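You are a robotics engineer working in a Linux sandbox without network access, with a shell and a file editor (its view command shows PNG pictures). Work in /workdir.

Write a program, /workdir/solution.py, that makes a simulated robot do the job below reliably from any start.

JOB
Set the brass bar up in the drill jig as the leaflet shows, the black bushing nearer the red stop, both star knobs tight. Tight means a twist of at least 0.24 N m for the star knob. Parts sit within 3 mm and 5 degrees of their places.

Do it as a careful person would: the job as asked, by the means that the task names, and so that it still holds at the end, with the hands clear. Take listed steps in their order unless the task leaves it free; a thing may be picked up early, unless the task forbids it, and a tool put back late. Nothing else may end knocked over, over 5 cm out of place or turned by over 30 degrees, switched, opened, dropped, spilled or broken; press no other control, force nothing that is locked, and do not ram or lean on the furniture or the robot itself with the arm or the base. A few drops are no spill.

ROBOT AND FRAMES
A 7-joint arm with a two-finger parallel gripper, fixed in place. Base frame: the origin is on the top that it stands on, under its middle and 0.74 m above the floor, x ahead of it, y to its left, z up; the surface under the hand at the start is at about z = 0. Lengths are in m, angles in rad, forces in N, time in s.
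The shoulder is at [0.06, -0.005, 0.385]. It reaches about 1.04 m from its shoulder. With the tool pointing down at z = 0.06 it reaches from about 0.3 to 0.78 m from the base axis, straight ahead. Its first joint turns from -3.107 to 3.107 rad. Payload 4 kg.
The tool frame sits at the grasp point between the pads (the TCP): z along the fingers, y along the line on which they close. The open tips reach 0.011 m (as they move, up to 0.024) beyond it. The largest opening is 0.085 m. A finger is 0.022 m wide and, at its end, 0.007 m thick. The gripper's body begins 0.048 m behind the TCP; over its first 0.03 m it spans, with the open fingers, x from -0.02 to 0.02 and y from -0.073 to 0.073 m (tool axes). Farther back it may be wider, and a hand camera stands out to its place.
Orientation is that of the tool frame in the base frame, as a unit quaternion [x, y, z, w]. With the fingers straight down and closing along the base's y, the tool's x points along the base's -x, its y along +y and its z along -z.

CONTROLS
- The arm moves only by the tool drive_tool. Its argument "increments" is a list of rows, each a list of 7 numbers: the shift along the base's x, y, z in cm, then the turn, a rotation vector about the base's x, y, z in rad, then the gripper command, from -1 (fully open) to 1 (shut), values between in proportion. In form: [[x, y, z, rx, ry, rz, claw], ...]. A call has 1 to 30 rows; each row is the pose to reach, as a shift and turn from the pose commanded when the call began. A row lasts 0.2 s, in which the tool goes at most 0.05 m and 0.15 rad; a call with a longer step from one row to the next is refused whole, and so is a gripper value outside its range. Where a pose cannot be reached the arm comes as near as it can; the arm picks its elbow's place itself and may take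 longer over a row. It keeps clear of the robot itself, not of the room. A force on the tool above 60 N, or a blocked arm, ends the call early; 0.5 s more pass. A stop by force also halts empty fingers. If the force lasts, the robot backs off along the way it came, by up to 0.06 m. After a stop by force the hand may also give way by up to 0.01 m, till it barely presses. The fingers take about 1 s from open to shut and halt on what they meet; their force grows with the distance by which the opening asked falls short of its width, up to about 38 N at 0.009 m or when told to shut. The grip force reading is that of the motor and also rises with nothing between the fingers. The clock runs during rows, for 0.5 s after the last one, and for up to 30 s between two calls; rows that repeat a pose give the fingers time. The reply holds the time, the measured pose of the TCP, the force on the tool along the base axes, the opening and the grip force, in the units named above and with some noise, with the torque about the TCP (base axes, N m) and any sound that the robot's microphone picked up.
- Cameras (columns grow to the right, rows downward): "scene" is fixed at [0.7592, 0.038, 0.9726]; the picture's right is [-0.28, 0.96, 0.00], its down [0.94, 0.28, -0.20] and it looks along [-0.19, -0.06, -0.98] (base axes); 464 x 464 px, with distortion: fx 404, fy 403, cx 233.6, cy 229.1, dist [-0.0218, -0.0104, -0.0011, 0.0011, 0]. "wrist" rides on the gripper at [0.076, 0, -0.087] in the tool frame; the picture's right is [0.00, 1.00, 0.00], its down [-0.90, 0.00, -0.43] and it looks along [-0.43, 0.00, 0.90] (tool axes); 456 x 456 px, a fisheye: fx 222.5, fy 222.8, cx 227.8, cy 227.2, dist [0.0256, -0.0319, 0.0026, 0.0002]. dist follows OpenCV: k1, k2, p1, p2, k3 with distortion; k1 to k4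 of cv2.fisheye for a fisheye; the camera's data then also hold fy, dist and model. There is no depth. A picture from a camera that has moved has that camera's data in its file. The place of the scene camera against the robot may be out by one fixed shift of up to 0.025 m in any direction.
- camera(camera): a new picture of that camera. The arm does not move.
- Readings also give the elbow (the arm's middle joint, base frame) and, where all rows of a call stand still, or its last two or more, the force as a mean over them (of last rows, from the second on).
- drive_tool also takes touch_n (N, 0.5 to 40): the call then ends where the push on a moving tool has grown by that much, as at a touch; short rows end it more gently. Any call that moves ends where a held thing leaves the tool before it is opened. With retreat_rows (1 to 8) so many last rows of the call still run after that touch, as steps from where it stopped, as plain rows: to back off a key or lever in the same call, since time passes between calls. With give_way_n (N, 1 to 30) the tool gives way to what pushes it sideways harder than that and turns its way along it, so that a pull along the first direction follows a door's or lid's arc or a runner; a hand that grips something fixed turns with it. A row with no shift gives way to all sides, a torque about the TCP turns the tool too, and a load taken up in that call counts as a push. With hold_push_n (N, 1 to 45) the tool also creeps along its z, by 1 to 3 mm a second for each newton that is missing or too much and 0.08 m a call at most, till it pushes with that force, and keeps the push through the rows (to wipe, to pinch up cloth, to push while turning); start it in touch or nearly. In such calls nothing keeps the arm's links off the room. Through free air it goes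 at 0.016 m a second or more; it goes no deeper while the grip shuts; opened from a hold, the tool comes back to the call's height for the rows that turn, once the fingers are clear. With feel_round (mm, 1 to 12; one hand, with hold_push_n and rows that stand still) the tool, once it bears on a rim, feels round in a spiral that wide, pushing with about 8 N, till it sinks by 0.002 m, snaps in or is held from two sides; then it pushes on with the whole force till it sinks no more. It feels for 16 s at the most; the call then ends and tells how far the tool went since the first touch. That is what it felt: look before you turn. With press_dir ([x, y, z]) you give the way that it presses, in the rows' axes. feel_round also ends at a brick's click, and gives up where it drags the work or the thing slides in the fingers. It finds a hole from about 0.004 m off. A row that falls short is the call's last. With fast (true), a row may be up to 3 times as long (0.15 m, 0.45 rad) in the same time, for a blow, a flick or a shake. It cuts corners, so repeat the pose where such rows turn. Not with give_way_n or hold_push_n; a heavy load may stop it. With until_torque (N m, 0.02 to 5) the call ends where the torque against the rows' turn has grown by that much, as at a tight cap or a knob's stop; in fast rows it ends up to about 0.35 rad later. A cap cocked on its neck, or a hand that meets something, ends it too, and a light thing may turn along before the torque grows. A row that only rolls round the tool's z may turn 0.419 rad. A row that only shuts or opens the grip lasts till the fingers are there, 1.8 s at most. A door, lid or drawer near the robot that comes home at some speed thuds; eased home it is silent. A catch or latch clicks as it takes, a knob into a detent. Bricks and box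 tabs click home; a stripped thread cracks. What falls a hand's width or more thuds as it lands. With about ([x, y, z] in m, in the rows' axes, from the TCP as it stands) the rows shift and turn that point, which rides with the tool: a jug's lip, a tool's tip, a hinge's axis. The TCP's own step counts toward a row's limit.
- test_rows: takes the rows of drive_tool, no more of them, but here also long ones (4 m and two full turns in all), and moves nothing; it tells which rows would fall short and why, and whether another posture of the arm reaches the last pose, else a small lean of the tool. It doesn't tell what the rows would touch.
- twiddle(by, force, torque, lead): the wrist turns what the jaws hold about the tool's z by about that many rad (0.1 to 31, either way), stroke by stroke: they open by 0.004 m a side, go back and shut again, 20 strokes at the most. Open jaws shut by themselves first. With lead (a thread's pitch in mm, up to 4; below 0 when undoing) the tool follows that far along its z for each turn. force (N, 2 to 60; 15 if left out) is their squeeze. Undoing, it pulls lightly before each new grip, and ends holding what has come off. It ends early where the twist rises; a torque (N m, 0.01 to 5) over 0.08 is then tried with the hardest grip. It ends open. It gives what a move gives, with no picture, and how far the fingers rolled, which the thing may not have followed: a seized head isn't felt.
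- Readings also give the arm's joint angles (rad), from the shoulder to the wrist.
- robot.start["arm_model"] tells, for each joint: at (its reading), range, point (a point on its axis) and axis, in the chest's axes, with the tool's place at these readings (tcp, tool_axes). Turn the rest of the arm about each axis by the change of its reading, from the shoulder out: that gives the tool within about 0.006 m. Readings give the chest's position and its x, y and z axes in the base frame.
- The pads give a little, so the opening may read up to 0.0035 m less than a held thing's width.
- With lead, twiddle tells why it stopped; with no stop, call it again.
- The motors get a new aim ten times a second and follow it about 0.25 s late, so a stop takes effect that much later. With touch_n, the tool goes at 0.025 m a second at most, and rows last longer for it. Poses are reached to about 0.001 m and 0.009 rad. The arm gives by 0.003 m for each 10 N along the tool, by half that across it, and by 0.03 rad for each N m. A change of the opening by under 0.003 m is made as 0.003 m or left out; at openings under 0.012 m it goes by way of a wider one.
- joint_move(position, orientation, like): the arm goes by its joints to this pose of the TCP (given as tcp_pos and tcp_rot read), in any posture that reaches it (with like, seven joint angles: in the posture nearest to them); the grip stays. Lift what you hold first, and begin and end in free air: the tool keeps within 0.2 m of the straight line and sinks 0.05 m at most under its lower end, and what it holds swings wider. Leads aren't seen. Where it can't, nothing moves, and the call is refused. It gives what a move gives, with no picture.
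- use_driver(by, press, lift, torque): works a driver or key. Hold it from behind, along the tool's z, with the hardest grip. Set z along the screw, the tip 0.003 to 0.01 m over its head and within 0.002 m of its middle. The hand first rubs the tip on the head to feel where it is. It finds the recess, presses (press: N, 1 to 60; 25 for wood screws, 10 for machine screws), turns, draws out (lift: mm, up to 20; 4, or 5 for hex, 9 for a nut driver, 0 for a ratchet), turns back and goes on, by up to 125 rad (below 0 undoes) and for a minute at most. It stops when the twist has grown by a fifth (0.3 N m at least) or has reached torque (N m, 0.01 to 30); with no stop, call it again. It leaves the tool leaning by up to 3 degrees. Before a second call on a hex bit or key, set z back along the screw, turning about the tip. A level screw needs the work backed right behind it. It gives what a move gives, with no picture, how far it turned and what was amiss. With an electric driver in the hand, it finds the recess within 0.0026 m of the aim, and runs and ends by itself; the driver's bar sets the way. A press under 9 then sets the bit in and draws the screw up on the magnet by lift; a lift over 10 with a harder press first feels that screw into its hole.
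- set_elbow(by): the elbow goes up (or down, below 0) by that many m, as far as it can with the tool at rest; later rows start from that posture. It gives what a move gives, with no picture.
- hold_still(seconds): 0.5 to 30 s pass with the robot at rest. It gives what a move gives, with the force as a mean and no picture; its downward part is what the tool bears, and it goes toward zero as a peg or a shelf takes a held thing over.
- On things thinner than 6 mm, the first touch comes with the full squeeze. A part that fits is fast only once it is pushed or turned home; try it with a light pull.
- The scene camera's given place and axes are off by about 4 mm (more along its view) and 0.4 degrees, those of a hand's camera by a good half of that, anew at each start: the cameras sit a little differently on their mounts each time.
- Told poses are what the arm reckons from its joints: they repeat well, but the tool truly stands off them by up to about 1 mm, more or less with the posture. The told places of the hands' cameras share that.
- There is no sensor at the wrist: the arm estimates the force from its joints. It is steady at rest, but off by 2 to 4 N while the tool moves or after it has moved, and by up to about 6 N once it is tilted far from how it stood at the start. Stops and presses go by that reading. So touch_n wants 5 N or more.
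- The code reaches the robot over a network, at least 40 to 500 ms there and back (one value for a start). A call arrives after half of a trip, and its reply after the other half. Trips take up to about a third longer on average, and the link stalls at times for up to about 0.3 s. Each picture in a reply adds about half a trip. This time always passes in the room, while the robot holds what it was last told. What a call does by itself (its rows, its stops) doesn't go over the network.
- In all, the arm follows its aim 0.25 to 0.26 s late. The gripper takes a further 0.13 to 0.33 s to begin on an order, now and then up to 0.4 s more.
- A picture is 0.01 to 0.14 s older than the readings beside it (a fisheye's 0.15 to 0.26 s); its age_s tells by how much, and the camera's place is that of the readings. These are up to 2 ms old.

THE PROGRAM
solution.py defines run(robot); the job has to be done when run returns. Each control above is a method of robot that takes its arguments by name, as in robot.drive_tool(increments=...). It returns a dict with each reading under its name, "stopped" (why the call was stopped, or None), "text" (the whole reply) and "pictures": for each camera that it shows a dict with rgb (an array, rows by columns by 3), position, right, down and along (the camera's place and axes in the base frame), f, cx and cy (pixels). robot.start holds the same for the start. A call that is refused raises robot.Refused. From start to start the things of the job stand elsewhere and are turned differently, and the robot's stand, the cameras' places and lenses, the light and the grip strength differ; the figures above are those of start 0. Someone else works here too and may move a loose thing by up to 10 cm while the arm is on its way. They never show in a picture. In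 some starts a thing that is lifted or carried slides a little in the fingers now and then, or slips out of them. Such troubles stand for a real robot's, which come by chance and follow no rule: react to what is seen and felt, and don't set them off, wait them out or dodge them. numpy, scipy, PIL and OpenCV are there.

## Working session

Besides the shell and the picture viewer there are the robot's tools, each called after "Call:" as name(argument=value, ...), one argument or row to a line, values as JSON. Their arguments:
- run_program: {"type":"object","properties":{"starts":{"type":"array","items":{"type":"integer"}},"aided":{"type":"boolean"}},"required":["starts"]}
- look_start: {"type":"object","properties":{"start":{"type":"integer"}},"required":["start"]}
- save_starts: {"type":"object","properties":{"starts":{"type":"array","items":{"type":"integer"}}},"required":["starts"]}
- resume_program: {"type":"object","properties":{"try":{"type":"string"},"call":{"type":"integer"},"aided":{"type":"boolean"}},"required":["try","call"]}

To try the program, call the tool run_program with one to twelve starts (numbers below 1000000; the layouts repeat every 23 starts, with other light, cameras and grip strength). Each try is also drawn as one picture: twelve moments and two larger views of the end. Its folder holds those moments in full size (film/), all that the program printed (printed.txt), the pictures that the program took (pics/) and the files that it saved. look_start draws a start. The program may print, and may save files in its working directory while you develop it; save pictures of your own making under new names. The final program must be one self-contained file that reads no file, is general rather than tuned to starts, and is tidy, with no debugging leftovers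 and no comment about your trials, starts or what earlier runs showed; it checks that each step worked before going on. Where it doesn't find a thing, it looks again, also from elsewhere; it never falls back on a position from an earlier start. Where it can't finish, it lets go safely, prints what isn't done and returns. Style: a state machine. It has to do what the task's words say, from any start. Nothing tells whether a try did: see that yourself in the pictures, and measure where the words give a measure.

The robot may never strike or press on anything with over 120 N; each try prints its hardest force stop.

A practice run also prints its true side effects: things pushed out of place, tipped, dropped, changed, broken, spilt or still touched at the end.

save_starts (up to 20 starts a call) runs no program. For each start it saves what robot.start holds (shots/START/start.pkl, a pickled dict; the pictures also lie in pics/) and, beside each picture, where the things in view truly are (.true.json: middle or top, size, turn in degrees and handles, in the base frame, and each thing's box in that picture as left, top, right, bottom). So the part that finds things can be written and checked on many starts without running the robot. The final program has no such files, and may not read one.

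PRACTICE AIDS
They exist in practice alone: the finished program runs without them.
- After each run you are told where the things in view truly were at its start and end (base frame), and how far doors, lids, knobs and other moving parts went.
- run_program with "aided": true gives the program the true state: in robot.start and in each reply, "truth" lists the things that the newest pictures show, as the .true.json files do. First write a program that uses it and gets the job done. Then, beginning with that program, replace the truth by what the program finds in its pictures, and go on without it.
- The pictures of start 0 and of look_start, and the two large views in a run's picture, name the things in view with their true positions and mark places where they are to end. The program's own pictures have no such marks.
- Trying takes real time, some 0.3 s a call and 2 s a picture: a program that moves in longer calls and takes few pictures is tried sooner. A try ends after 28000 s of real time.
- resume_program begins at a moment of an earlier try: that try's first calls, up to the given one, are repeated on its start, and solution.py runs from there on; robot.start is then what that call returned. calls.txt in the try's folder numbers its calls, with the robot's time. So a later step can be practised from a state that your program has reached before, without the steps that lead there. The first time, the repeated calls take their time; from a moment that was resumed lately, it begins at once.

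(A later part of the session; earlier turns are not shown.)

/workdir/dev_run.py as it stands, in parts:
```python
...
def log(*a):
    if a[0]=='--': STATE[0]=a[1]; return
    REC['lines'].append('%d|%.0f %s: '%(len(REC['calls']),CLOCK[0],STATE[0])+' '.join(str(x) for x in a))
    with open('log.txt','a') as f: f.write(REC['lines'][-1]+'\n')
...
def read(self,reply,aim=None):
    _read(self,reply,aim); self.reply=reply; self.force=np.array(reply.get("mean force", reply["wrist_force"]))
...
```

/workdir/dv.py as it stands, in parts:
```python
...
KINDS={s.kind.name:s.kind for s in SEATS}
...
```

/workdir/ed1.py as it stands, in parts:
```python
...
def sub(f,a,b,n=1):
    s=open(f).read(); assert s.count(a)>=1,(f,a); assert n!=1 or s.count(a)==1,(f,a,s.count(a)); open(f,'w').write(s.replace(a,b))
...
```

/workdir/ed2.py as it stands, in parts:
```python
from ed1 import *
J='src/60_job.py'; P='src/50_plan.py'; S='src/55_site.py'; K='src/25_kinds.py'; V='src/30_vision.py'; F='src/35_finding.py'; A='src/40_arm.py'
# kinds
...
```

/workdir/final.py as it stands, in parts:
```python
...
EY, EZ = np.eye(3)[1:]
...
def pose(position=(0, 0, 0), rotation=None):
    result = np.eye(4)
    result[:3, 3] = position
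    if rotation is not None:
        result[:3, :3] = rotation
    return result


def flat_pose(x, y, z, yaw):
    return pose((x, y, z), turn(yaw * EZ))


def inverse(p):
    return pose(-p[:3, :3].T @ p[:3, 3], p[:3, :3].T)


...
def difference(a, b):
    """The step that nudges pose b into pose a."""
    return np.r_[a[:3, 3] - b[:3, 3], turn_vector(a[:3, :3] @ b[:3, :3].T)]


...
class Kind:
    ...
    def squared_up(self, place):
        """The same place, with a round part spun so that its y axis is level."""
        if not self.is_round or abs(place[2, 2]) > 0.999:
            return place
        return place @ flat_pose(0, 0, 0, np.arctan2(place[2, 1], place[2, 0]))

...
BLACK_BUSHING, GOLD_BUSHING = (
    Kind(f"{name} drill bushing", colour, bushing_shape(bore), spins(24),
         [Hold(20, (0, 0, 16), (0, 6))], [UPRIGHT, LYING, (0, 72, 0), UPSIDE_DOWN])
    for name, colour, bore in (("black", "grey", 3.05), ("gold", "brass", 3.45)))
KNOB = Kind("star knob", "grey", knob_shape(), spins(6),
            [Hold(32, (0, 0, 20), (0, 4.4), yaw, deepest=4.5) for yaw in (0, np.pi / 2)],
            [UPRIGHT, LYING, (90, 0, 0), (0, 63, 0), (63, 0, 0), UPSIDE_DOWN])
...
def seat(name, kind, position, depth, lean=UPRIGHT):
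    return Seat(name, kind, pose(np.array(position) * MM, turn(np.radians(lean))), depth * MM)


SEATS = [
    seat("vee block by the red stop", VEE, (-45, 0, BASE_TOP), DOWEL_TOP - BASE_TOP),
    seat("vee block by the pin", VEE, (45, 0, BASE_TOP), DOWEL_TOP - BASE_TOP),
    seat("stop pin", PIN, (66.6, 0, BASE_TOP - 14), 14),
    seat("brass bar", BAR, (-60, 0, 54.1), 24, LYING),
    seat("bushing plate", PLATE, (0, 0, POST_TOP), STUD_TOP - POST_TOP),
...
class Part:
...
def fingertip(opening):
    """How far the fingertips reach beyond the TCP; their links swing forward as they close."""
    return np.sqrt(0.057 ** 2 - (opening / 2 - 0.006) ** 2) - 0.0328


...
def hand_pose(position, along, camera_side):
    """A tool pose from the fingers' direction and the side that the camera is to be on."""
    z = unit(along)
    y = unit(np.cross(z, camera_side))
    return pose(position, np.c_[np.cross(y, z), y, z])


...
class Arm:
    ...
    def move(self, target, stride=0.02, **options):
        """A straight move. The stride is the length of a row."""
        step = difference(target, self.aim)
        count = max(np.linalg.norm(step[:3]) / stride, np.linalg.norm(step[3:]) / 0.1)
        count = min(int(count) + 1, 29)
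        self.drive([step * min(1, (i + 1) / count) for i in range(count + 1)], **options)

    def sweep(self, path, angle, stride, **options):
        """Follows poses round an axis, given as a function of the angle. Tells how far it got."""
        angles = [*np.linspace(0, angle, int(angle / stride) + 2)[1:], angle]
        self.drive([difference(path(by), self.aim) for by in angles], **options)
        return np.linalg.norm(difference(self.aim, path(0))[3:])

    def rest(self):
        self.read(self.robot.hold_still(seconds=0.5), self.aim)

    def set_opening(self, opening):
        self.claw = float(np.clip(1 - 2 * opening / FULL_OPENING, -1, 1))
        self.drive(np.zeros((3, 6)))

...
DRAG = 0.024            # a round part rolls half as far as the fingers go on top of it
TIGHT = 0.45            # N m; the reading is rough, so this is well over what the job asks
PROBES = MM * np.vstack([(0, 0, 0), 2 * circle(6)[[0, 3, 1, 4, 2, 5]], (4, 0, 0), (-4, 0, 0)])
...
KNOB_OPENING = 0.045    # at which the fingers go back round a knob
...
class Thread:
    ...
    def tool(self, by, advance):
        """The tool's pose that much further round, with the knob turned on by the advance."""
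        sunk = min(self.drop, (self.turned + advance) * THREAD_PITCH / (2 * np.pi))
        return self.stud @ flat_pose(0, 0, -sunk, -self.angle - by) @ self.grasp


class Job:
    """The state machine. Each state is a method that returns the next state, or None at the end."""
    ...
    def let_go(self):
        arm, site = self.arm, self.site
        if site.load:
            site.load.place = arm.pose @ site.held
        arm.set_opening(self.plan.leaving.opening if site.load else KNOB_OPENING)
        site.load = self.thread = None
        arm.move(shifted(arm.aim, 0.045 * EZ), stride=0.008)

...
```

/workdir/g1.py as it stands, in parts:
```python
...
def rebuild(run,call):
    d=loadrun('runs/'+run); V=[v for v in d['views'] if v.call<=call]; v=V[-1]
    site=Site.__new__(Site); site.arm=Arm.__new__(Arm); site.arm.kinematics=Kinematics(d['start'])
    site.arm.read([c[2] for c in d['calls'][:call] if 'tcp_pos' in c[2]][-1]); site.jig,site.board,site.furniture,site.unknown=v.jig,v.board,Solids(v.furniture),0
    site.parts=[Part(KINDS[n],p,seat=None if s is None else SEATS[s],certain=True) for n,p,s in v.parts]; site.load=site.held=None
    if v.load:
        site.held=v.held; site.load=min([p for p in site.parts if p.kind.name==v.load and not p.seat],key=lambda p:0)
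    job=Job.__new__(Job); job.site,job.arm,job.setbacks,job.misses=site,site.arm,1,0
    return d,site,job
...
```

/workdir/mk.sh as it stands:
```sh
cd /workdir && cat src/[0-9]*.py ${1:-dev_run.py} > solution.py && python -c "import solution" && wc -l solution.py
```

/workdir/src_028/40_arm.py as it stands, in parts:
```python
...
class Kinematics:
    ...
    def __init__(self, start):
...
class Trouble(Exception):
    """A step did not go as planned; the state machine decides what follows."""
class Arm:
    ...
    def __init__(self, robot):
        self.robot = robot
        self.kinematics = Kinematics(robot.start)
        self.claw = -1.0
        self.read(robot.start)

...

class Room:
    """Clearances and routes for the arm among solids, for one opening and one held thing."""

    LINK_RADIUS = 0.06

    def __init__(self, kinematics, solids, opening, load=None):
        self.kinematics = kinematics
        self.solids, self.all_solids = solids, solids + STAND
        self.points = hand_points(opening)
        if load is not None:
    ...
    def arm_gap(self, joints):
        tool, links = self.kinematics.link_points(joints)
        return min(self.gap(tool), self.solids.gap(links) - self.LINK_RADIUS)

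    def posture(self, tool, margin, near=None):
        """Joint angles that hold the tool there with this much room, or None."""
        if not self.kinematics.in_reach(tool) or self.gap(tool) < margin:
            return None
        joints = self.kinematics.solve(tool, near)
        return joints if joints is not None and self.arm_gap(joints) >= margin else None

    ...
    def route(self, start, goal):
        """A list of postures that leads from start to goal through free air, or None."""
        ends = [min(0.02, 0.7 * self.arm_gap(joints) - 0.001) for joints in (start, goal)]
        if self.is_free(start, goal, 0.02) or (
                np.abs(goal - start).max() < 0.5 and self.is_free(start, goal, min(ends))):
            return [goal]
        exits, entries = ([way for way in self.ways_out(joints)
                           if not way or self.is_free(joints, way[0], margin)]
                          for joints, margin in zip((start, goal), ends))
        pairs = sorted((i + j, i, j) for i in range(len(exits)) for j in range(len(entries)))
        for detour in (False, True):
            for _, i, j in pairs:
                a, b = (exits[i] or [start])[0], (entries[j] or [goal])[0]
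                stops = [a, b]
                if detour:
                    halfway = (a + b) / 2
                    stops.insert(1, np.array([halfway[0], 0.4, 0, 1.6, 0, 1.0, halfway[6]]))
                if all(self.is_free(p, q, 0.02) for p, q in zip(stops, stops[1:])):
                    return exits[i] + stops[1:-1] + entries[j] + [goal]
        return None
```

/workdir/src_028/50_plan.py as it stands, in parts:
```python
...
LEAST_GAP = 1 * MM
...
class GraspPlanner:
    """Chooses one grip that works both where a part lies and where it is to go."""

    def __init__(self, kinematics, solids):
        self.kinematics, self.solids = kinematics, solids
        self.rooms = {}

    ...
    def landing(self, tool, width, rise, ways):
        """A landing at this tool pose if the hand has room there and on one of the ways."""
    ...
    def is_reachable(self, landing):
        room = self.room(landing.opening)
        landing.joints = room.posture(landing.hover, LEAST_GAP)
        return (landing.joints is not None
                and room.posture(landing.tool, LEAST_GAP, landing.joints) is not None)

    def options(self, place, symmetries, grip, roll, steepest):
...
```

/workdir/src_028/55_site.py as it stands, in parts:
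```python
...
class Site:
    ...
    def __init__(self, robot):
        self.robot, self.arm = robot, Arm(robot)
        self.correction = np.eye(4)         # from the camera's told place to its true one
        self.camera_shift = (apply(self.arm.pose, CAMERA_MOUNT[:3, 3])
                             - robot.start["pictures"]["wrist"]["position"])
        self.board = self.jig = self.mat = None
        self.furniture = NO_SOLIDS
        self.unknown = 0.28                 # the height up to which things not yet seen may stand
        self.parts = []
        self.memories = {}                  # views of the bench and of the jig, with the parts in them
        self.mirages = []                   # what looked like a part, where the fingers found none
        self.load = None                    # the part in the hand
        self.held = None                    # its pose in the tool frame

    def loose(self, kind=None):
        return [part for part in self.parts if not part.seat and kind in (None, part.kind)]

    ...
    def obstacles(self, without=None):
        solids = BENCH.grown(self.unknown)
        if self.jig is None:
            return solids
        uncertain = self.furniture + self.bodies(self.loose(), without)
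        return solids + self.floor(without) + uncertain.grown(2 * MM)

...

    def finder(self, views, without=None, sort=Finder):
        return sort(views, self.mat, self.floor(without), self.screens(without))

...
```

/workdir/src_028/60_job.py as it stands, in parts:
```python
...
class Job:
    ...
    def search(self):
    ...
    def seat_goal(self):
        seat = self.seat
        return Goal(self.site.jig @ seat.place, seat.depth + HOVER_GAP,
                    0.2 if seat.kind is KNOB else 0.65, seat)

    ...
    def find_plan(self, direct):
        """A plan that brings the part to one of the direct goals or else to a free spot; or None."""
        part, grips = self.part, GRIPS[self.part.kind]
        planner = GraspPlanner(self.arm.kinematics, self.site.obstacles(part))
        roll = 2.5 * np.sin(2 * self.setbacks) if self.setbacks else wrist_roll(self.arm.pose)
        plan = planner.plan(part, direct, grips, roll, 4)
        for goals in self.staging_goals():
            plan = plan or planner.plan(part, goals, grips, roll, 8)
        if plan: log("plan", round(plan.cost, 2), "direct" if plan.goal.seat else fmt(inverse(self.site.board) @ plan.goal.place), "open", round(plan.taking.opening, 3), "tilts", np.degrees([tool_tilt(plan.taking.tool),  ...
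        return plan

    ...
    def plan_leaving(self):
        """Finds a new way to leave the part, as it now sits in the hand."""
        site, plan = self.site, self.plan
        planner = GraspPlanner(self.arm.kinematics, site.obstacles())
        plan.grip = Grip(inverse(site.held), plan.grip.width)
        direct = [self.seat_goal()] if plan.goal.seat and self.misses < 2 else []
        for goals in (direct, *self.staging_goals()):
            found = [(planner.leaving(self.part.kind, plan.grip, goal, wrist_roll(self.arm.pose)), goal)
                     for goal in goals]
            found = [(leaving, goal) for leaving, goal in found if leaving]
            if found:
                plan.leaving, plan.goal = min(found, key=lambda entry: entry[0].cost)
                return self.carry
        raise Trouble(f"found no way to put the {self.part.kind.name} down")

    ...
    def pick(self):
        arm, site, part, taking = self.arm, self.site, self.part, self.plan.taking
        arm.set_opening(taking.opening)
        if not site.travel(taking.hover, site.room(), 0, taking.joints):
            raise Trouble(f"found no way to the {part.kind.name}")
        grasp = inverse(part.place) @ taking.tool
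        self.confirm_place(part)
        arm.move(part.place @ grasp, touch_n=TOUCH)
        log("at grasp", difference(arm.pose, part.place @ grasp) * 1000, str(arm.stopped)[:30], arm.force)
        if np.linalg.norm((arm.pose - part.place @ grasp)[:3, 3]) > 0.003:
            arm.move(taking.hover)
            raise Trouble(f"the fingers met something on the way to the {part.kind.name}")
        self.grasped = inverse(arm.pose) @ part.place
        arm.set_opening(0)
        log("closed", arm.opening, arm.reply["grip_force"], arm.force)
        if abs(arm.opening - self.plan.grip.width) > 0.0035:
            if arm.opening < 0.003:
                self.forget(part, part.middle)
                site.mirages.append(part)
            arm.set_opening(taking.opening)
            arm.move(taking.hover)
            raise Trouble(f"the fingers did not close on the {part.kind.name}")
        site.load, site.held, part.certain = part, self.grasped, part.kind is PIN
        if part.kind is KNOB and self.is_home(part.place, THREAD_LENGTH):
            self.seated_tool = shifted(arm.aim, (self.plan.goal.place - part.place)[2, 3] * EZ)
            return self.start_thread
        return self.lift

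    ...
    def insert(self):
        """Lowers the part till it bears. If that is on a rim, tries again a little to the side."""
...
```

```bash
cd /workdir && export OMP_NUM_THREADS=1 OPENBLAS_NUM_THREADS=1 && python - <<'EOF'
from ed1 import *
sub('src/40_arm.py','''class Room:
''','''def overhead(joints):
    """A posture high over the bench, with the first and the last joint as given."""
    return np.array([joints[0], 0.4, 0, 1.6, 0, 1.0, joints[6]])


class Room:
''')
sub('src/40_arm.py','''                stops = [a, b]
                if detour:
                    halfway = (a + b) / 2
                    stops.insert(1, np.array([halfway[0], 0.4, 0, 1.6, 0, 1.0, halfway[6]]))
''','''                stops = [a, overhead((a + b) / 2), b] if detour else [a, b]
''')
sub('src/50_plan.py','''    def __init__(self, kinematics, solids):
        self.kinematics, self.solids = kinematics, solids
''','''    def __init__(self, kinematics, solids, barred):
        self.kinematics, self.solids, self.barred = kinematics, solids, barred
''')
sub('src/50_plan.py','''        room = self.room(landing.opening)
        landing.joints = room.posture(landing.hover, LEAST_GAP)
        return (landing.joints is not None
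                and room.posture(landing.tool, LEAST_GAP, landing.joints) is not None)
''','''        """Whether the arm can get to a landing from above. Notes the joint angles at its hover."""
        if any(np.linalg.norm(difference(landing.hover, hover) * (1, 1, 1, 0.1, 0.1, 0.1)) < 0.03
               for hover in self.barred):
            return False
        room = self.room(landing.opening)
        landing.joints = room.posture(landing.hover, LEAST_GAP)
        return (landing.joints is not None
                and room.posture(landing.tool, LEAST_GAP, landing.joints) is not None
                and room.route(overhead(landing.joints), landing.joints) is not None)
''')
sub('src/55_site.py','''        self.load = None                    # the part in the hand
''','''        self.barred = []                    # tool poses over a part to which no way was found
        self.load = None                    # the part in the hand
''')
sub('src/55_site.py','''    def finder(self, views''','''    def planner(self, without=None):
        return GraspPlanner(self.arm.kinematics, self.obstacles(without), self.barred)

    def finder(self, views''')
sub('src/60_job.py','''        planner = GraspPlanner(self.arm.kinematics, self.site.obstacles(part))
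''','''        planner = self.site.planner(part)
''')
sub('src/60_job.py','''        planner = GraspPlanner(self.arm.kinematics, site.obstacles())
''','''        planner = site.planner()
''')
sub('src/60_job.py','''            raise Trouble(f"found no way to the {part.kind.name}")
''','''            site.barred.append(taking.hover)
            raise Trouble(f"found no way to the {part.kind.name}")
''')
sub('g1.py','site.load=site.held=None','site.load=site.held=None; site.barred=[]')
EOF
cat > g2.py <<'EOF'
from g1 import *
import re,g1,dv
out=[]
dv.log=g1.log=builtins.log=lambda *a: out.append(' '.join(str(x) for x in a))
cache={}
_l=loadrun
def lr(p):
    if p not in cache: cache.clear(); cache[p]=_l(p)
    return cache[p]
g1.loadrun=lr
_route=Room.route
for run in sys.argv[1:]:
    d=lr('runs/'+run); seat=None; seen=0
    for l in d['lines']:
        m=re.search(r'choose: == (.*)',l)
        if m: seat=[s for s in SEATS if s.name==m.group(1).strip()][0]
        if 'plan_grasp: plan' in l:
            c=int(l.split('|')[0]); seen+=1
            if seen>14: break
            # state from the next view, which has the inspected place
            nxt=[v for v in d['views'] if v.call>c]
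            if not nxt: continue
            _,site,job=rebuild(run,c); v=nxt[0]
            site.parts=[Part(KINDS[n],p,seat=None if s is None else SEATS[s],certain=True) for n,p,s in v.parts]
            ins=[x for x in d['lines'] if x.startswith('%d|'%c) and 'inspect: inspect' in x][-1]
            xyz=np.array([float(x) for x in re.search(r'\[(.*?)\]',ins).group(1).split()])/1000
            job.seat=seat; job.setbacks=0; job.part=min(site.loose(seat.kind),key=lambda p:np.linalg.norm((inverse(site.board)@p.place)[:3,3]-xyz))
            res=[]
            for new in (0,1):
                Room.route=_route if new else (lambda s,a,b:[b])
                t=time.process_time(); p=job.find_plan([job.seat_goal()]); t=time.process_time()-t
                Room.route=_route
                if p:
                    site.arm.opening=p.taking.opening; ok=site.room().route(site.arm.joints,p.taking.joints) is not None
                res.append((round(p.cost,2),bool(p.goal.seat),ok,round(t,1)) if p else None)
            if not res[0] or not res[1] or res[0][:3]!=res[1][:3] or not res[1][2] or res[1][3]>3: print(run,c,seat.name,res,flush=True)
    print(run,'done',seen,flush=True)
EOF
timeout 560 python g2.py 029_start205 029_start194 029_start195 029_start196 029_start197 029_start200 029_start204 029_start157 029_start160 029_start175
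```

```text
029_start205 162 brass bar [(np.float64(0.98), True, True, 8.2), (np.float64(0.98), True, True, 53.0)]
029_start205 228 black bushing [(np.float64(0.93), True, True, 1.2), (np.float64(0.93), True, True, 6.5)]
029_start205 285 gold bushing [(np.float64(2.5), True, False, 0.8), (np.float64(1.27), False, True, 10.2)]
029_start205 293 gold bushing [(np.float64(2.5), True, False, 0.8), (np.float64(1.27), False, True, 10.2)]
029_start205 301 gold bushing [(np.float64(2.5), True, False, 0.8), (np.float64(1.27), False, True, 10.0)]
029_start205 309 gold bushing [(np.float64(2.5), True, False, 0.8), (np.float64(1.27), False, True, 10.5)]
029_start205 317 gold bushing [(np.float64(2.5), True, False, 0.8), (np.float64(1.27), False, True, 10.4)]
029_start205 325 gold bushing [(np.float64(2.5), True, False, 0.8), (np.float64(1.27), False, True, 9.5)]
029_start205 333 gold bushing [(np.float64(2.5), True, False, 0.8), (np.float64(1.27), False, True, 10.1)]
029_start205 done 15
029_start194 171 brass bar [(np.float64(1.35), True, True, 3.4), (np.float64(1.35), True, True, 21.0)]
029_start194 197 brass bar [(np.float64(1.05), True, True, 5.8), (np.float64(1.05), True, True, 37.1)]
029_start194 295 gold bushing [(np.float64(0.98), True, True, 1.5), (np.float64(0.98), True, True, 10.1)]
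029_start194 done 13
029_start195 227 brass bar [(np.float64(1.57), True, True, 4.7), (np.float64(1.57), True, True, 21.3)]
029_start195 417 gold bushing [(np.float64(0.64), True, True, 1.5), (np.float64(0.64), True, True, 13.0)]
029_start195 done 13
029_start196 243 brass bar [(np.float64(0.98), True, True, 6.4), (np.float64(0.98), True, True, 38.3)]
029_start196 done 12
029_start197 165 brass bar [(np.float64(0.98), True, True, 4.2), (np.float64(0.98), True, True, 25.4)]
029_start197 done 9
029_start200 179 brass bar [(np.float64(0.95), True, True, 6.3), (np.float64(0.95), True, True, 53.3)]
029_start200 done 10
029_start204 97 vee block by the pin [(np.float64(2.95), False, True, 2.2), (np.float64(2.95), False, True, 15.8)]
```

```bash
cd /workdir && export OMP_NUM_THREADS=1 OPENBLAS_NUM_THREADS=1 && python - <<'EOF'
from ed1 import *
sub('src/50_plan.py','''                and room.posture(landing.tool, LEAST_GAP, landing.joints) is not None
                and room.route(overhead(landing.joints), landing.joints) is not None)
''','''                and room.posture(landing.tool, LEAST_GAP, landing.joints) is not None)
''')
sub('src/50_plan.py','''        """Whether the arm can get to a landing from above. Notes the joint angles at its hover."""
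''','''        """Whether the arm can take up a landing. Notes the joint angles at its hover."""
''')
sub('src/40_arm.py','''def overhead(joints):
    """A posture high over the bench, with the first and the last joint as given."""
    return np.array([joints[0], 0.4, 0, 1.6, 0, 1.0, joints[6]])


''','')
sub('src/40_arm.py','''                stops = [a, overhead((a + b) / 2), b] if detour else [a, b]
''','''                stops = [a, b]
                if detour:
                    halfway = (a + b) / 2
                    stops.insert(1, np.array([halfway[0], 0.4, 0, 1.6, 0, 1.0, halfway[6]]))
''')
EOF
cat > g3.py <<'EOF'
from g1 import *
d,site,job=rebuild('029_start205',293)
job.part=[p for p in site.loose() if p.kind is GOLD_BUSHING][0]; job.seat=SEATS[6]
job.part.place=GOLD_BUSHING.squared_up(job.part.place)
for i in range(8):
    plan=job.find_plan([job.seat_goal()]); t=plan.taking; site.arm.opening=t.opening; room=site.room()
    ok=room.route(site.arm.joints,t.joints) is not None; print(ok,t.joints,room.arm_gap(t.joints))
    if ok: break
    site.barred.append(t.hover); job.setbacks+=1
EOF
python g3.py
```

```text
plan 2.62 direct open 0.038 tilts [65.   25.14] grip [ 1.8  0.  39.6] [  -0. -155.   -0.]
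False [ 0.83  1.5   0.1   2.37 -0.67 -1.61 -0.57] 0.003598549726853209
plan 1.33 [-200.  -180.    -1.3] [  0.   -0.1 -45. ] open 0.038 tilts [40. 50.] grip [12.3  0.  32.3] [  -0. -130.   -0.]
True [ 0.62  1.    0.16  2.34 -0.31 -0.82 -0.29] 0.02418999069437243
```

```bash
cd /workdir && cat > dev_law2.py <<'EOF'

SEATS[:]=[SEATS[4],SEATS[7]]
_release=Job.release
def release(self):
    if self.seat.kind is not KNOB: return _release(self)
    arm,robot,th=self.arm,self.robot,self.thread
    def knob():
        arm.rest(); T=[t for t in robot.camera(camera='wrist')['truth'] if t['name']=='star knob']
        return min(T,key=lambda t:np.linalg.norm(np.array(t['centre'])-arm.pose[:3,3]))
    home=self.site.jig@self.seat.place
    stud=pose((*self.part.place[:2,3],home[2,3])); R=hand_pose((0,0,0),-EZ,arm.aim[:3,0])[:3,:3]
    grasp=pose((0,0,0.0155+fingertip(0.032)),R)
    S=dict(y=knob()['yaw'],a=0.0,h=0.0); tool=lambda a: stud@flat_pose(0,0,0,-a)@grasp
    print('shift',(difference(tool(0),arm.aim)*1000).round(1),'stroke',round(th.stroke,1)); arm.move(tool(0))
    def angle():
        y=knob()['yaw']; S['a']+=(S['y']-y+180)%360-180; S['y']=y; return round(S['a'])
    def goto(a):
        h=S['h']; d=a-h
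        if abs(d)>0.01: arm.sweep(lambda by: tool(h+np.sign(d)*by),abs(d),0.14)
        S['h']=a
    def stroke(d,stride,opening=0,**o):
        goto(-1.2 if d>0 else -0.2); h=S['h']; arm.set_opening(opening); S['g']=arm.reply['grip_force']
        done=arm.sweep(lambda by: tool(h+np.sign(d)*by),abs(d),stride,**o); S['h']=h+np.sign(d)*done; st=arm.stopped
        arm.set_opening(KNOB_OPENING); return '%s%.0f>%d'%('S' if st else '-',np.degrees(done),angle())
    def tw(by,**o):
        goto(-1.4); before=arm.aim
        r=robot.twiddle(by=by,**o); arm.read(r); arm.set_opening(KNOB_OPENING)
        st=difference(arm.pose,before); S['h']+=-st[5]; arm.move(tool(S['h']))
        keep=[l for l in r['text'].splitlines() if not l.startswith(('time','tcp','wrist','ft_','grip','joint','elbow','chest','tru'))]
        log('TW',r['text'][:900])
        return angle(), str(r['stopped'])[:100], ' '.join(keep)[:130]
    for T in (0.15,0.24,0.35):
        for _ in range(4):
            if S['a']>-35: stroke(-0.5,0.05)
        print(T,'from',round(S['a']),tw(1.3,force=15,torque=T,lead=1.25))
    print('own',stroke(0.52,0.03),stroke(0.52,0.03),stroke(0.52,0.02),stroke(0.52,0.14),S['g'])
    print('tw60',tw(0.6,force=60,torque=1.0,lead=1.25))
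    self.let_go(); return None
Job.release=release
EOF
sh mk.sh "dev_run.py dev_law2.py"
```

```text
2351 solution.py
```

Call:
run_program(
  starts=[157,160,197,195],
  aided=true,
)

```text
start 157: the program ran to its end; ended at 610 s after 287 calls; force stops 0; side effects: none; picture: runs/032_start157/film.png
truly, at the start (base frame, m): vee block middle [0.048, -0.236, 0.015], turned 155.0 degrees; vee block middle [0.103, -0.487, 0.015], turned -54.0 degrees; stop pin middle [0.675, -0.26, 0.034], turned 0.0 degrees; brass bar middle [0.326, -0.189, 0.016], turned -65.0 degrees; bushing plate middle [0.456, -0.344, 0.011], turned 63.0 degrees; black drill bushing middle [0.637, -0.299, 0.017], turned -71.0 degrees; gold drill bushing middle [0.728, -0.484, 0.011], turned -38.0 degrees; star knob middle [0.545, -0.49, 0.013], turned 167.0 degrees; star knob middle [0.617, -0.358, 0.019], turned -26.0 degrees; jig kit board middle [0.41, -0.3, 0.011], turned 0.0 degrees; jig base middle [0.28, -0.343, 0.045], turned 0.0 degrees; drill jig leaflet middle [0.43, 0.0, 0.133], turned -3.0 degrees
truly, at the end (base frame, m): vee block middle [0.048, -0.236, 0.015], turned 155.0 degrees; vee block middle [0.103, -0.487, 0.015], turned -54.0 degrees; stop pin middle [0.674, -0.26, 0.034], turned 0.0 degrees; brass bar middle [0.326, -0.189, 0.016], turned -65.0 degrees; bushing plate middle [0.279, -0.343, 0.07], turned 0.0 degrees; black drill bushing middle [0.636, -0.299, 0.017], turned -71.0 degrees; gold drill bushing middle [0.728, -0.484, 0.011], turned -38.0 degrees; star knob middle [0.279, -0.305, 0.088], turned 153.0 degrees; star knob middle [0.616, -0.358, 0.019], turned -26.0 degrees; jig base middle [0.279, -0.343, 0.045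], turned 0.0 degrees; jig kit board middle [0.409, -0.3, 0.011], turned 0.0 degrees; drill jig leaflet middle [0.43, 0.0, 0.133], turned -3.0 degrees
The bushing plate is in place.
shift [-1.9 -0.2 -1.4 -2.  -0.3 -0. ] stroke 2.6
0.15 from -61 (-15, 'the twist at the wrist rose to the torque asked for', 'mean force: [-1.88, 0.74, 0.17] fingers rolled: 0.733 strokes: 2 stopped: the twist at the wrist rose to the torque asked for')
0.24 from -43 (-11, 'the twist at the wrist rose to the torque asked for', 'mean force: [-0.76, 0.26, -0.51] fingers rolled: 0.384 strokes: 2 stopped: the twist at the wrist rose to the torque asked for')
0.35 from -38 (-5, 'the twist at the wrist rose to the torque asked for', 'mean force: [-0.34, -0.22, -0.18] fingers rolled: 0.75 strokes: 2 stopped: the twist at the wrist rose to the torque asked for')
own -30>0 -30>0 -30>1 -30>1 21.6
tw60 (2, 'None', 'mean force: [-1.13, -0.01, -0.07] fingers rolled: 0.593 strokes: 1')
Not done: the first star knob is not in place.
287|610 release: END ['first star knob'] cpu 50 MB 226

start 160: the program ran to its end; ended at 679 s after 288 calls; force stops 0; side effects: none; picture: runs/032_start160/film.png
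truly, at the start (base frame, m): vee block middle [0.26, -0.127, 0.018], turned 50.0 degrees; vee block middle [0.167, -0.099, 0.015], turned 25.0 degrees; stop pin middle [0.626, 0.329, 0.034], turned 45.0 degrees; brass bar middle [0.307, 0.125, 0.016], turned -62.0 degrees; bushing plate middle [0.559, 0.032, 0.011], turned -129.0 degrees; black drill bushing middle [0.806, 0.149, 0.011], turned -168.0 degrees; gold drill bushing middle [0.612, 0.159, 0.017], turned -177.0 degrees; star knob middle [0.664, 0.087, 0.016], turned 38.0 degrees; star knob middle [0.738, 0.146, 0.013], turned 173.0 degrees; drill jig leaflet middle [0.253, 0.327, 0.133], turned 48.0 degrees; jig kit board middle [0.467, 0.113, 0.011], turned 45.0 degrees
truly, at the end (base frame, m): vee block middle [0.259, -0.127, 0.018], turned 50.0 degrees; vee block middle [0.167, -0.099, 0.015], turned 25.0 degrees; stop pin middle [0.625, 0.329, 0.034], turned 45.0 degrees; brass bar middle [0.306, 0.125, 0.016], turned -62.0 degrees; bushing plate middle [0.405, -0.009, 0.07], turned 45.0 degrees; black drill bushing middle [0.806, 0.149, 0.011], turned -168.0 degrees; gold drill bushing middle [0.611, 0.159, 0.017], turned -177.0 degrees; star knob middle [0.664, 0.087, 0.016], turned 38.0 degrees; star knob middle [0.378, 0.018, 0.088], turned 139.0 degrees; jig base middle [0.404, -0.009, 0.045], turned 45.0 degrees; jig kit board middle [0.466, 0.114, 0.011], turned 45.0 degrees; drill jig leaflet middle [0.253, 0.327, 0.133], turned 48.0 degrees
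The bushing plate is in place.
shift [-1.4 -0.   0.6  1.9  0.5 -0. ] stroke 2.6
0.15 from -60 (-18, 'the twist at the wrist rose to the torque asked for', 'mean force: [-0.51, 0.89, 1.3] fingers rolled: 0.559 strokes: 2 stopped: the twist at the wrist rose to the torque asked for')
0.24 from -46 (-11, 'the twist at the wrist rose to the torque asked for', 'mean force: [-1.31, 0.2, 0.28] fingers rolled: 0.384 strokes: 2 stopped: the twist at the wrist rose to the torque asked for')
0.35 from -37 (-9, 'the twist at the wrist rose to the torque asked for', 'mean force: [-0.81, 0.09, 1.12] fingers rolled: 0.646 strokes: 2 stopped: the twist at the wrist rose to the torque asked for')
own -30>-1 -30>0 -30>1 -30>1 21.6
tw60 (1, 'None', 'mean force: [-1.15, 0.75, -0.2] fingers rolled: 0.593 strokes: 1')
Not done: the first star knob is not in place.
288|679 release: END ['first star knob'] cpu 55 MB 228

start 197: the program ran to its end; ended at 704 s after 289 calls; force stops 0; side effects: none; picture: runs/032_start197/film.png
truly, at the start (base frame, m): vee block middle [0.051, -0.235, 0.015], turned 175.0 degrees; vee block middle [0.119, -0.437, 0.019], turned -70.0 degrees; stop pin middle [0.675, -0.26, 0.034], turned 0.0 degrees; brass bar middle [0.2, -0.204, 0.016], turned -100.0 degrees; bushing plate middle [0.472, -0.386, 0.011], turned 161.0 degrees; black drill bushing middle [0.618, -0.29, 0.017], turned -13.0 degrees; gold drill bushing middle [0.606, -0.548, 0.011], turned 44.0 degrees; star knob middle [0.546, -0.535, 0.013], turned -48.0 degrees; star knob middle [0.56, -0.341, 0.019], turned -162.0 degrees; jig base middle [0.28, -0.343, 0.045], turned 0.0 degrees; jig kit board middle [0.41, -0.3, 0.011], turned 0.0 degrees; drill jig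 leaflet middle [0.436, -0.023, 0.133], turned -1.0 degrees
truly, at the end (base frame, m): vee block middle [0.051, -0.235, 0.015], turned 175.0 degrees; vee block middle [0.118, -0.438, 0.019], turned -70.0 degrees; stop pin middle [0.674, -0.26, 0.034], turned 0.0 degrees; brass bar middle [0.2, -0.204, 0.016], turned -100.0 degrees; bushing plate middle [0.279, -0.342, 0.07], turned 0.0 degrees; black drill bushing middle [0.617, -0.29, 0.017], turned -13.0 degrees; gold drill bushing middle [0.606, -0.548, 0.011], turned 44.0 degrees; star knob middle [0.279, -0.305, 0.088], turned -105.0 degrees; star knob middle [0.559, -0.341, 0.019], turned -162.0 degrees; jig base middle [0.279, -0.343, 0.045], turned 0.0 degrees; jig kit board middle [0.409, -0.3, 0.011], turned 0.0 degrees; drill jig leaflet middle [0.436, -0.023, 0.133], turned -1.0 degrees
truly, parts that move: mower starter handle slides from 0 (shut) to 450 (open) mm: -0 at the start, -0 to -0 on the way, -0 at the end
The bushing plate is in place.
shift [-1.3  0.2  0.   2.4  3.8  0. ] stroke 2.6
0.15 from -57 (-21, 'the twist at the wrist rose to the torque asked for', 'mean force: [0.2, 0.64, -0.31] fingers rolled: 0.541 strokes: 2 stopped: the twist at the wrist rose to the torque asked for')
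0.24 from -49 (-14, 'the twist at the wrist rose to the torque asked for', 'mean force: [1.29, -0.07, -0.52] fingers rolled: 0.367 strokes: 2 stopped: the twist at the wrist rose to the torque asked for')
0.35 from -43 (-8, 'the twist at the wrist rose to the torque asked for', 'mean force: [0.4, -0.85, -0.8] fingers rolled: 0.367 strokes: 2 stopped: the twist at the wrist rose to the torque asked for')
own -30>14 -30>15 -30>17 -30>17 38.4
tw60 (18, 'None', 'mean force: [1.47, -0.74, -0.03] fingers rolled: 0.593 strokes: 1')
Not done: the first star knob is not in place.
289|704 release: END ['first star knob'] cpu 59 MB 226

start 195: the program ran to its end; ended at 728 s after 324 calls; force stops 0; side effects: none; picture: runs/032_start195/film.png
truly, at the start (base frame, m): vee block middle [0.303, -0.138, 0.021], turned 66.0 degrees; vee block middle [0.222, -0.087, 0.019], turned -80.0 degrees; stop pin middle [0.626, 0.329, 0.034], turned 45.0 degrees; brass bar middle [0.37, 0.243, 0.01], turned 44.0 degrees; bushing plate middle [0.579, 0.067, 0.011], turned 28.0 degrees; black drill bushing middle [0.751, 0.097, 0.011], turned 71.0 degrees; gold drill bushing middle [0.723, 0.338, 0.011], turned -149.0 degrees; star knob middle [0.668, 0.223, 0.019], turned -168.0 degrees; star knob middle [0.701, 0.119, 0.013], turned 150.0 degrees; jig base middle [0.405, -0.009, 0.045], turned 45.0 degrees; jig kit board middle [0.467, 0.113, 0.011], turned 45.0 degrees
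truly, at the end (base frame, m): vee block middle [0.303, -0.138, 0.021], turned 66.0 degrees; vee block middle [0.221, -0.087, 0.019], turned -79.0 degrees; stop pin middle [0.626, 0.329, 0.034], turned 45.0 degrees; brass bar middle [0.37, 0.243, 0.01], turned 44.0 degrees; bushing plate middle [0.404, -0.008, 0.07], turned 45.0 degrees; black drill bushing middle [0.751, 0.097, 0.011], turned 71.0 degrees; gold drill bushing middle [0.723, 0.338, 0.011], turned -149.0 degrees; star knob middle [0.668, 0.223, 0.019], turned -168.0 degrees; star knob middle [0.378, 0.018, 0.088], turned -170.0 degrees; jig base middle [0.405, -0.009, 0.045], turned 45.0 degrees; jig kit board middle [0.466, 0.113, 0.011], turned 45.0 degrees; drill jig leaflet middle [0.257, 0.281, 0.133], turned 44.0 degrees
carry: a move was stopped: the held thing left the tool; the commanded pose is now the measured one
The bushing plate is in place.
shift [-0.5 -0.6  0.  -2.8 -0.2  0. ] stroke 2.6
0.15 from -58 (-13, 'the twist at the wrist rose to the torque asked for', 'mean force: [0.64, -0.45, 0.35] fingers rolled: 0.716 strokes: 2 stopped: the twist at the wrist rose to the torque asked for')
0.24 from -42 (-8, 'the twist at the wrist rose to the torque asked for', 'mean force: [-0.32, -0.17, -1.18] fingers rolled: 0.367 strokes: 2 stopped: the twist at the wrist rose to the torque asked for')
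0.35 from -37 (5, 'the twist at the wrist rose to the torque asked for', 'mean force: [-0.34, 0.55, -0.31] fingers rolled: 0.716 strokes: 2 stopped: the twist at the wrist rose to the torque asked for')
own -30>11 -30>12 -30>14 -30>14 29.3
tw60 (14, 'None', 'mean force: [0.38, -0.19, 0.0] fingers rolled: 0.593 strokes: 1')
Not done: the first star knob is not in place.
324|728 release: END ['first star knob'] cpu 99 MB 266
```

```bash
cd /workdir && export OMP_NUM_THREADS=1 OPENBLAS_NUM_THREADS=1 && python - <<'EOF'
from ed1 import *
sub('src/60_job.py','TIGHT = 0.45            #','TIGHT = 0.6             #')
EOF
python fin.py && diff final_028.py final.py; cp final.py solution.py && cp final.py final_033.py && rm -rf src_033 && cp -r src src_033 && python -c "import solution" && wc -l solution.py && grep -n "log(\|pickle\|open(" solution.py
```

```text
once: ['__add__']
attr never read: set()
unused in find_all {'mask'}
2235 lines
1323,1324c1323,1324
<     def __init__(self, kinematics, solids):
<         self.kinematics, self.solids = kinematics, solids
---
>     def __init__(self, kinematics, solids, barred):
>         self.kinematics, self.solids, self.barred = kinematics, solids, barred
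1352a1353,1356
>         """Whether the arm can take up a landing. Notes the joint angles at its hover."""
>         if any(np.linalg.norm(difference(landing.hover, hover) * (1, 1, 1, 0.1, 0.1, 0.1)) < 0.03
>                for hover in self.barred):
>             return False
1426a1431
>         self.barred = []                    # tool poses over a part to which no way was found
1470a1476,1478
>     def planner(self, without=None):
>         return GraspPlanner(self.arm.kinematics, self.obstacles(without), self.barred)
> 
1593c1601
< TIGHT = 0.45            # N m; the reading is rough, so this is well over what the job asks
---
> TIGHT = 0.6             # N m; the reading is rough, so this is well over what the job asks
1898c1906
<         planner = GraspPlanner(self.arm.kinematics, self.site.obstacles(part))
---
>         planner = self.site.planner(part)
1932c1940
<         planner = GraspPlanner(self.arm.kinematics, site.obstacles())
---
>         planner = site.planner()
1971a1980
>             site.barred.append(taking.hover)
2235 solution.py
523:        logs = np.log(self.image + 8)
```

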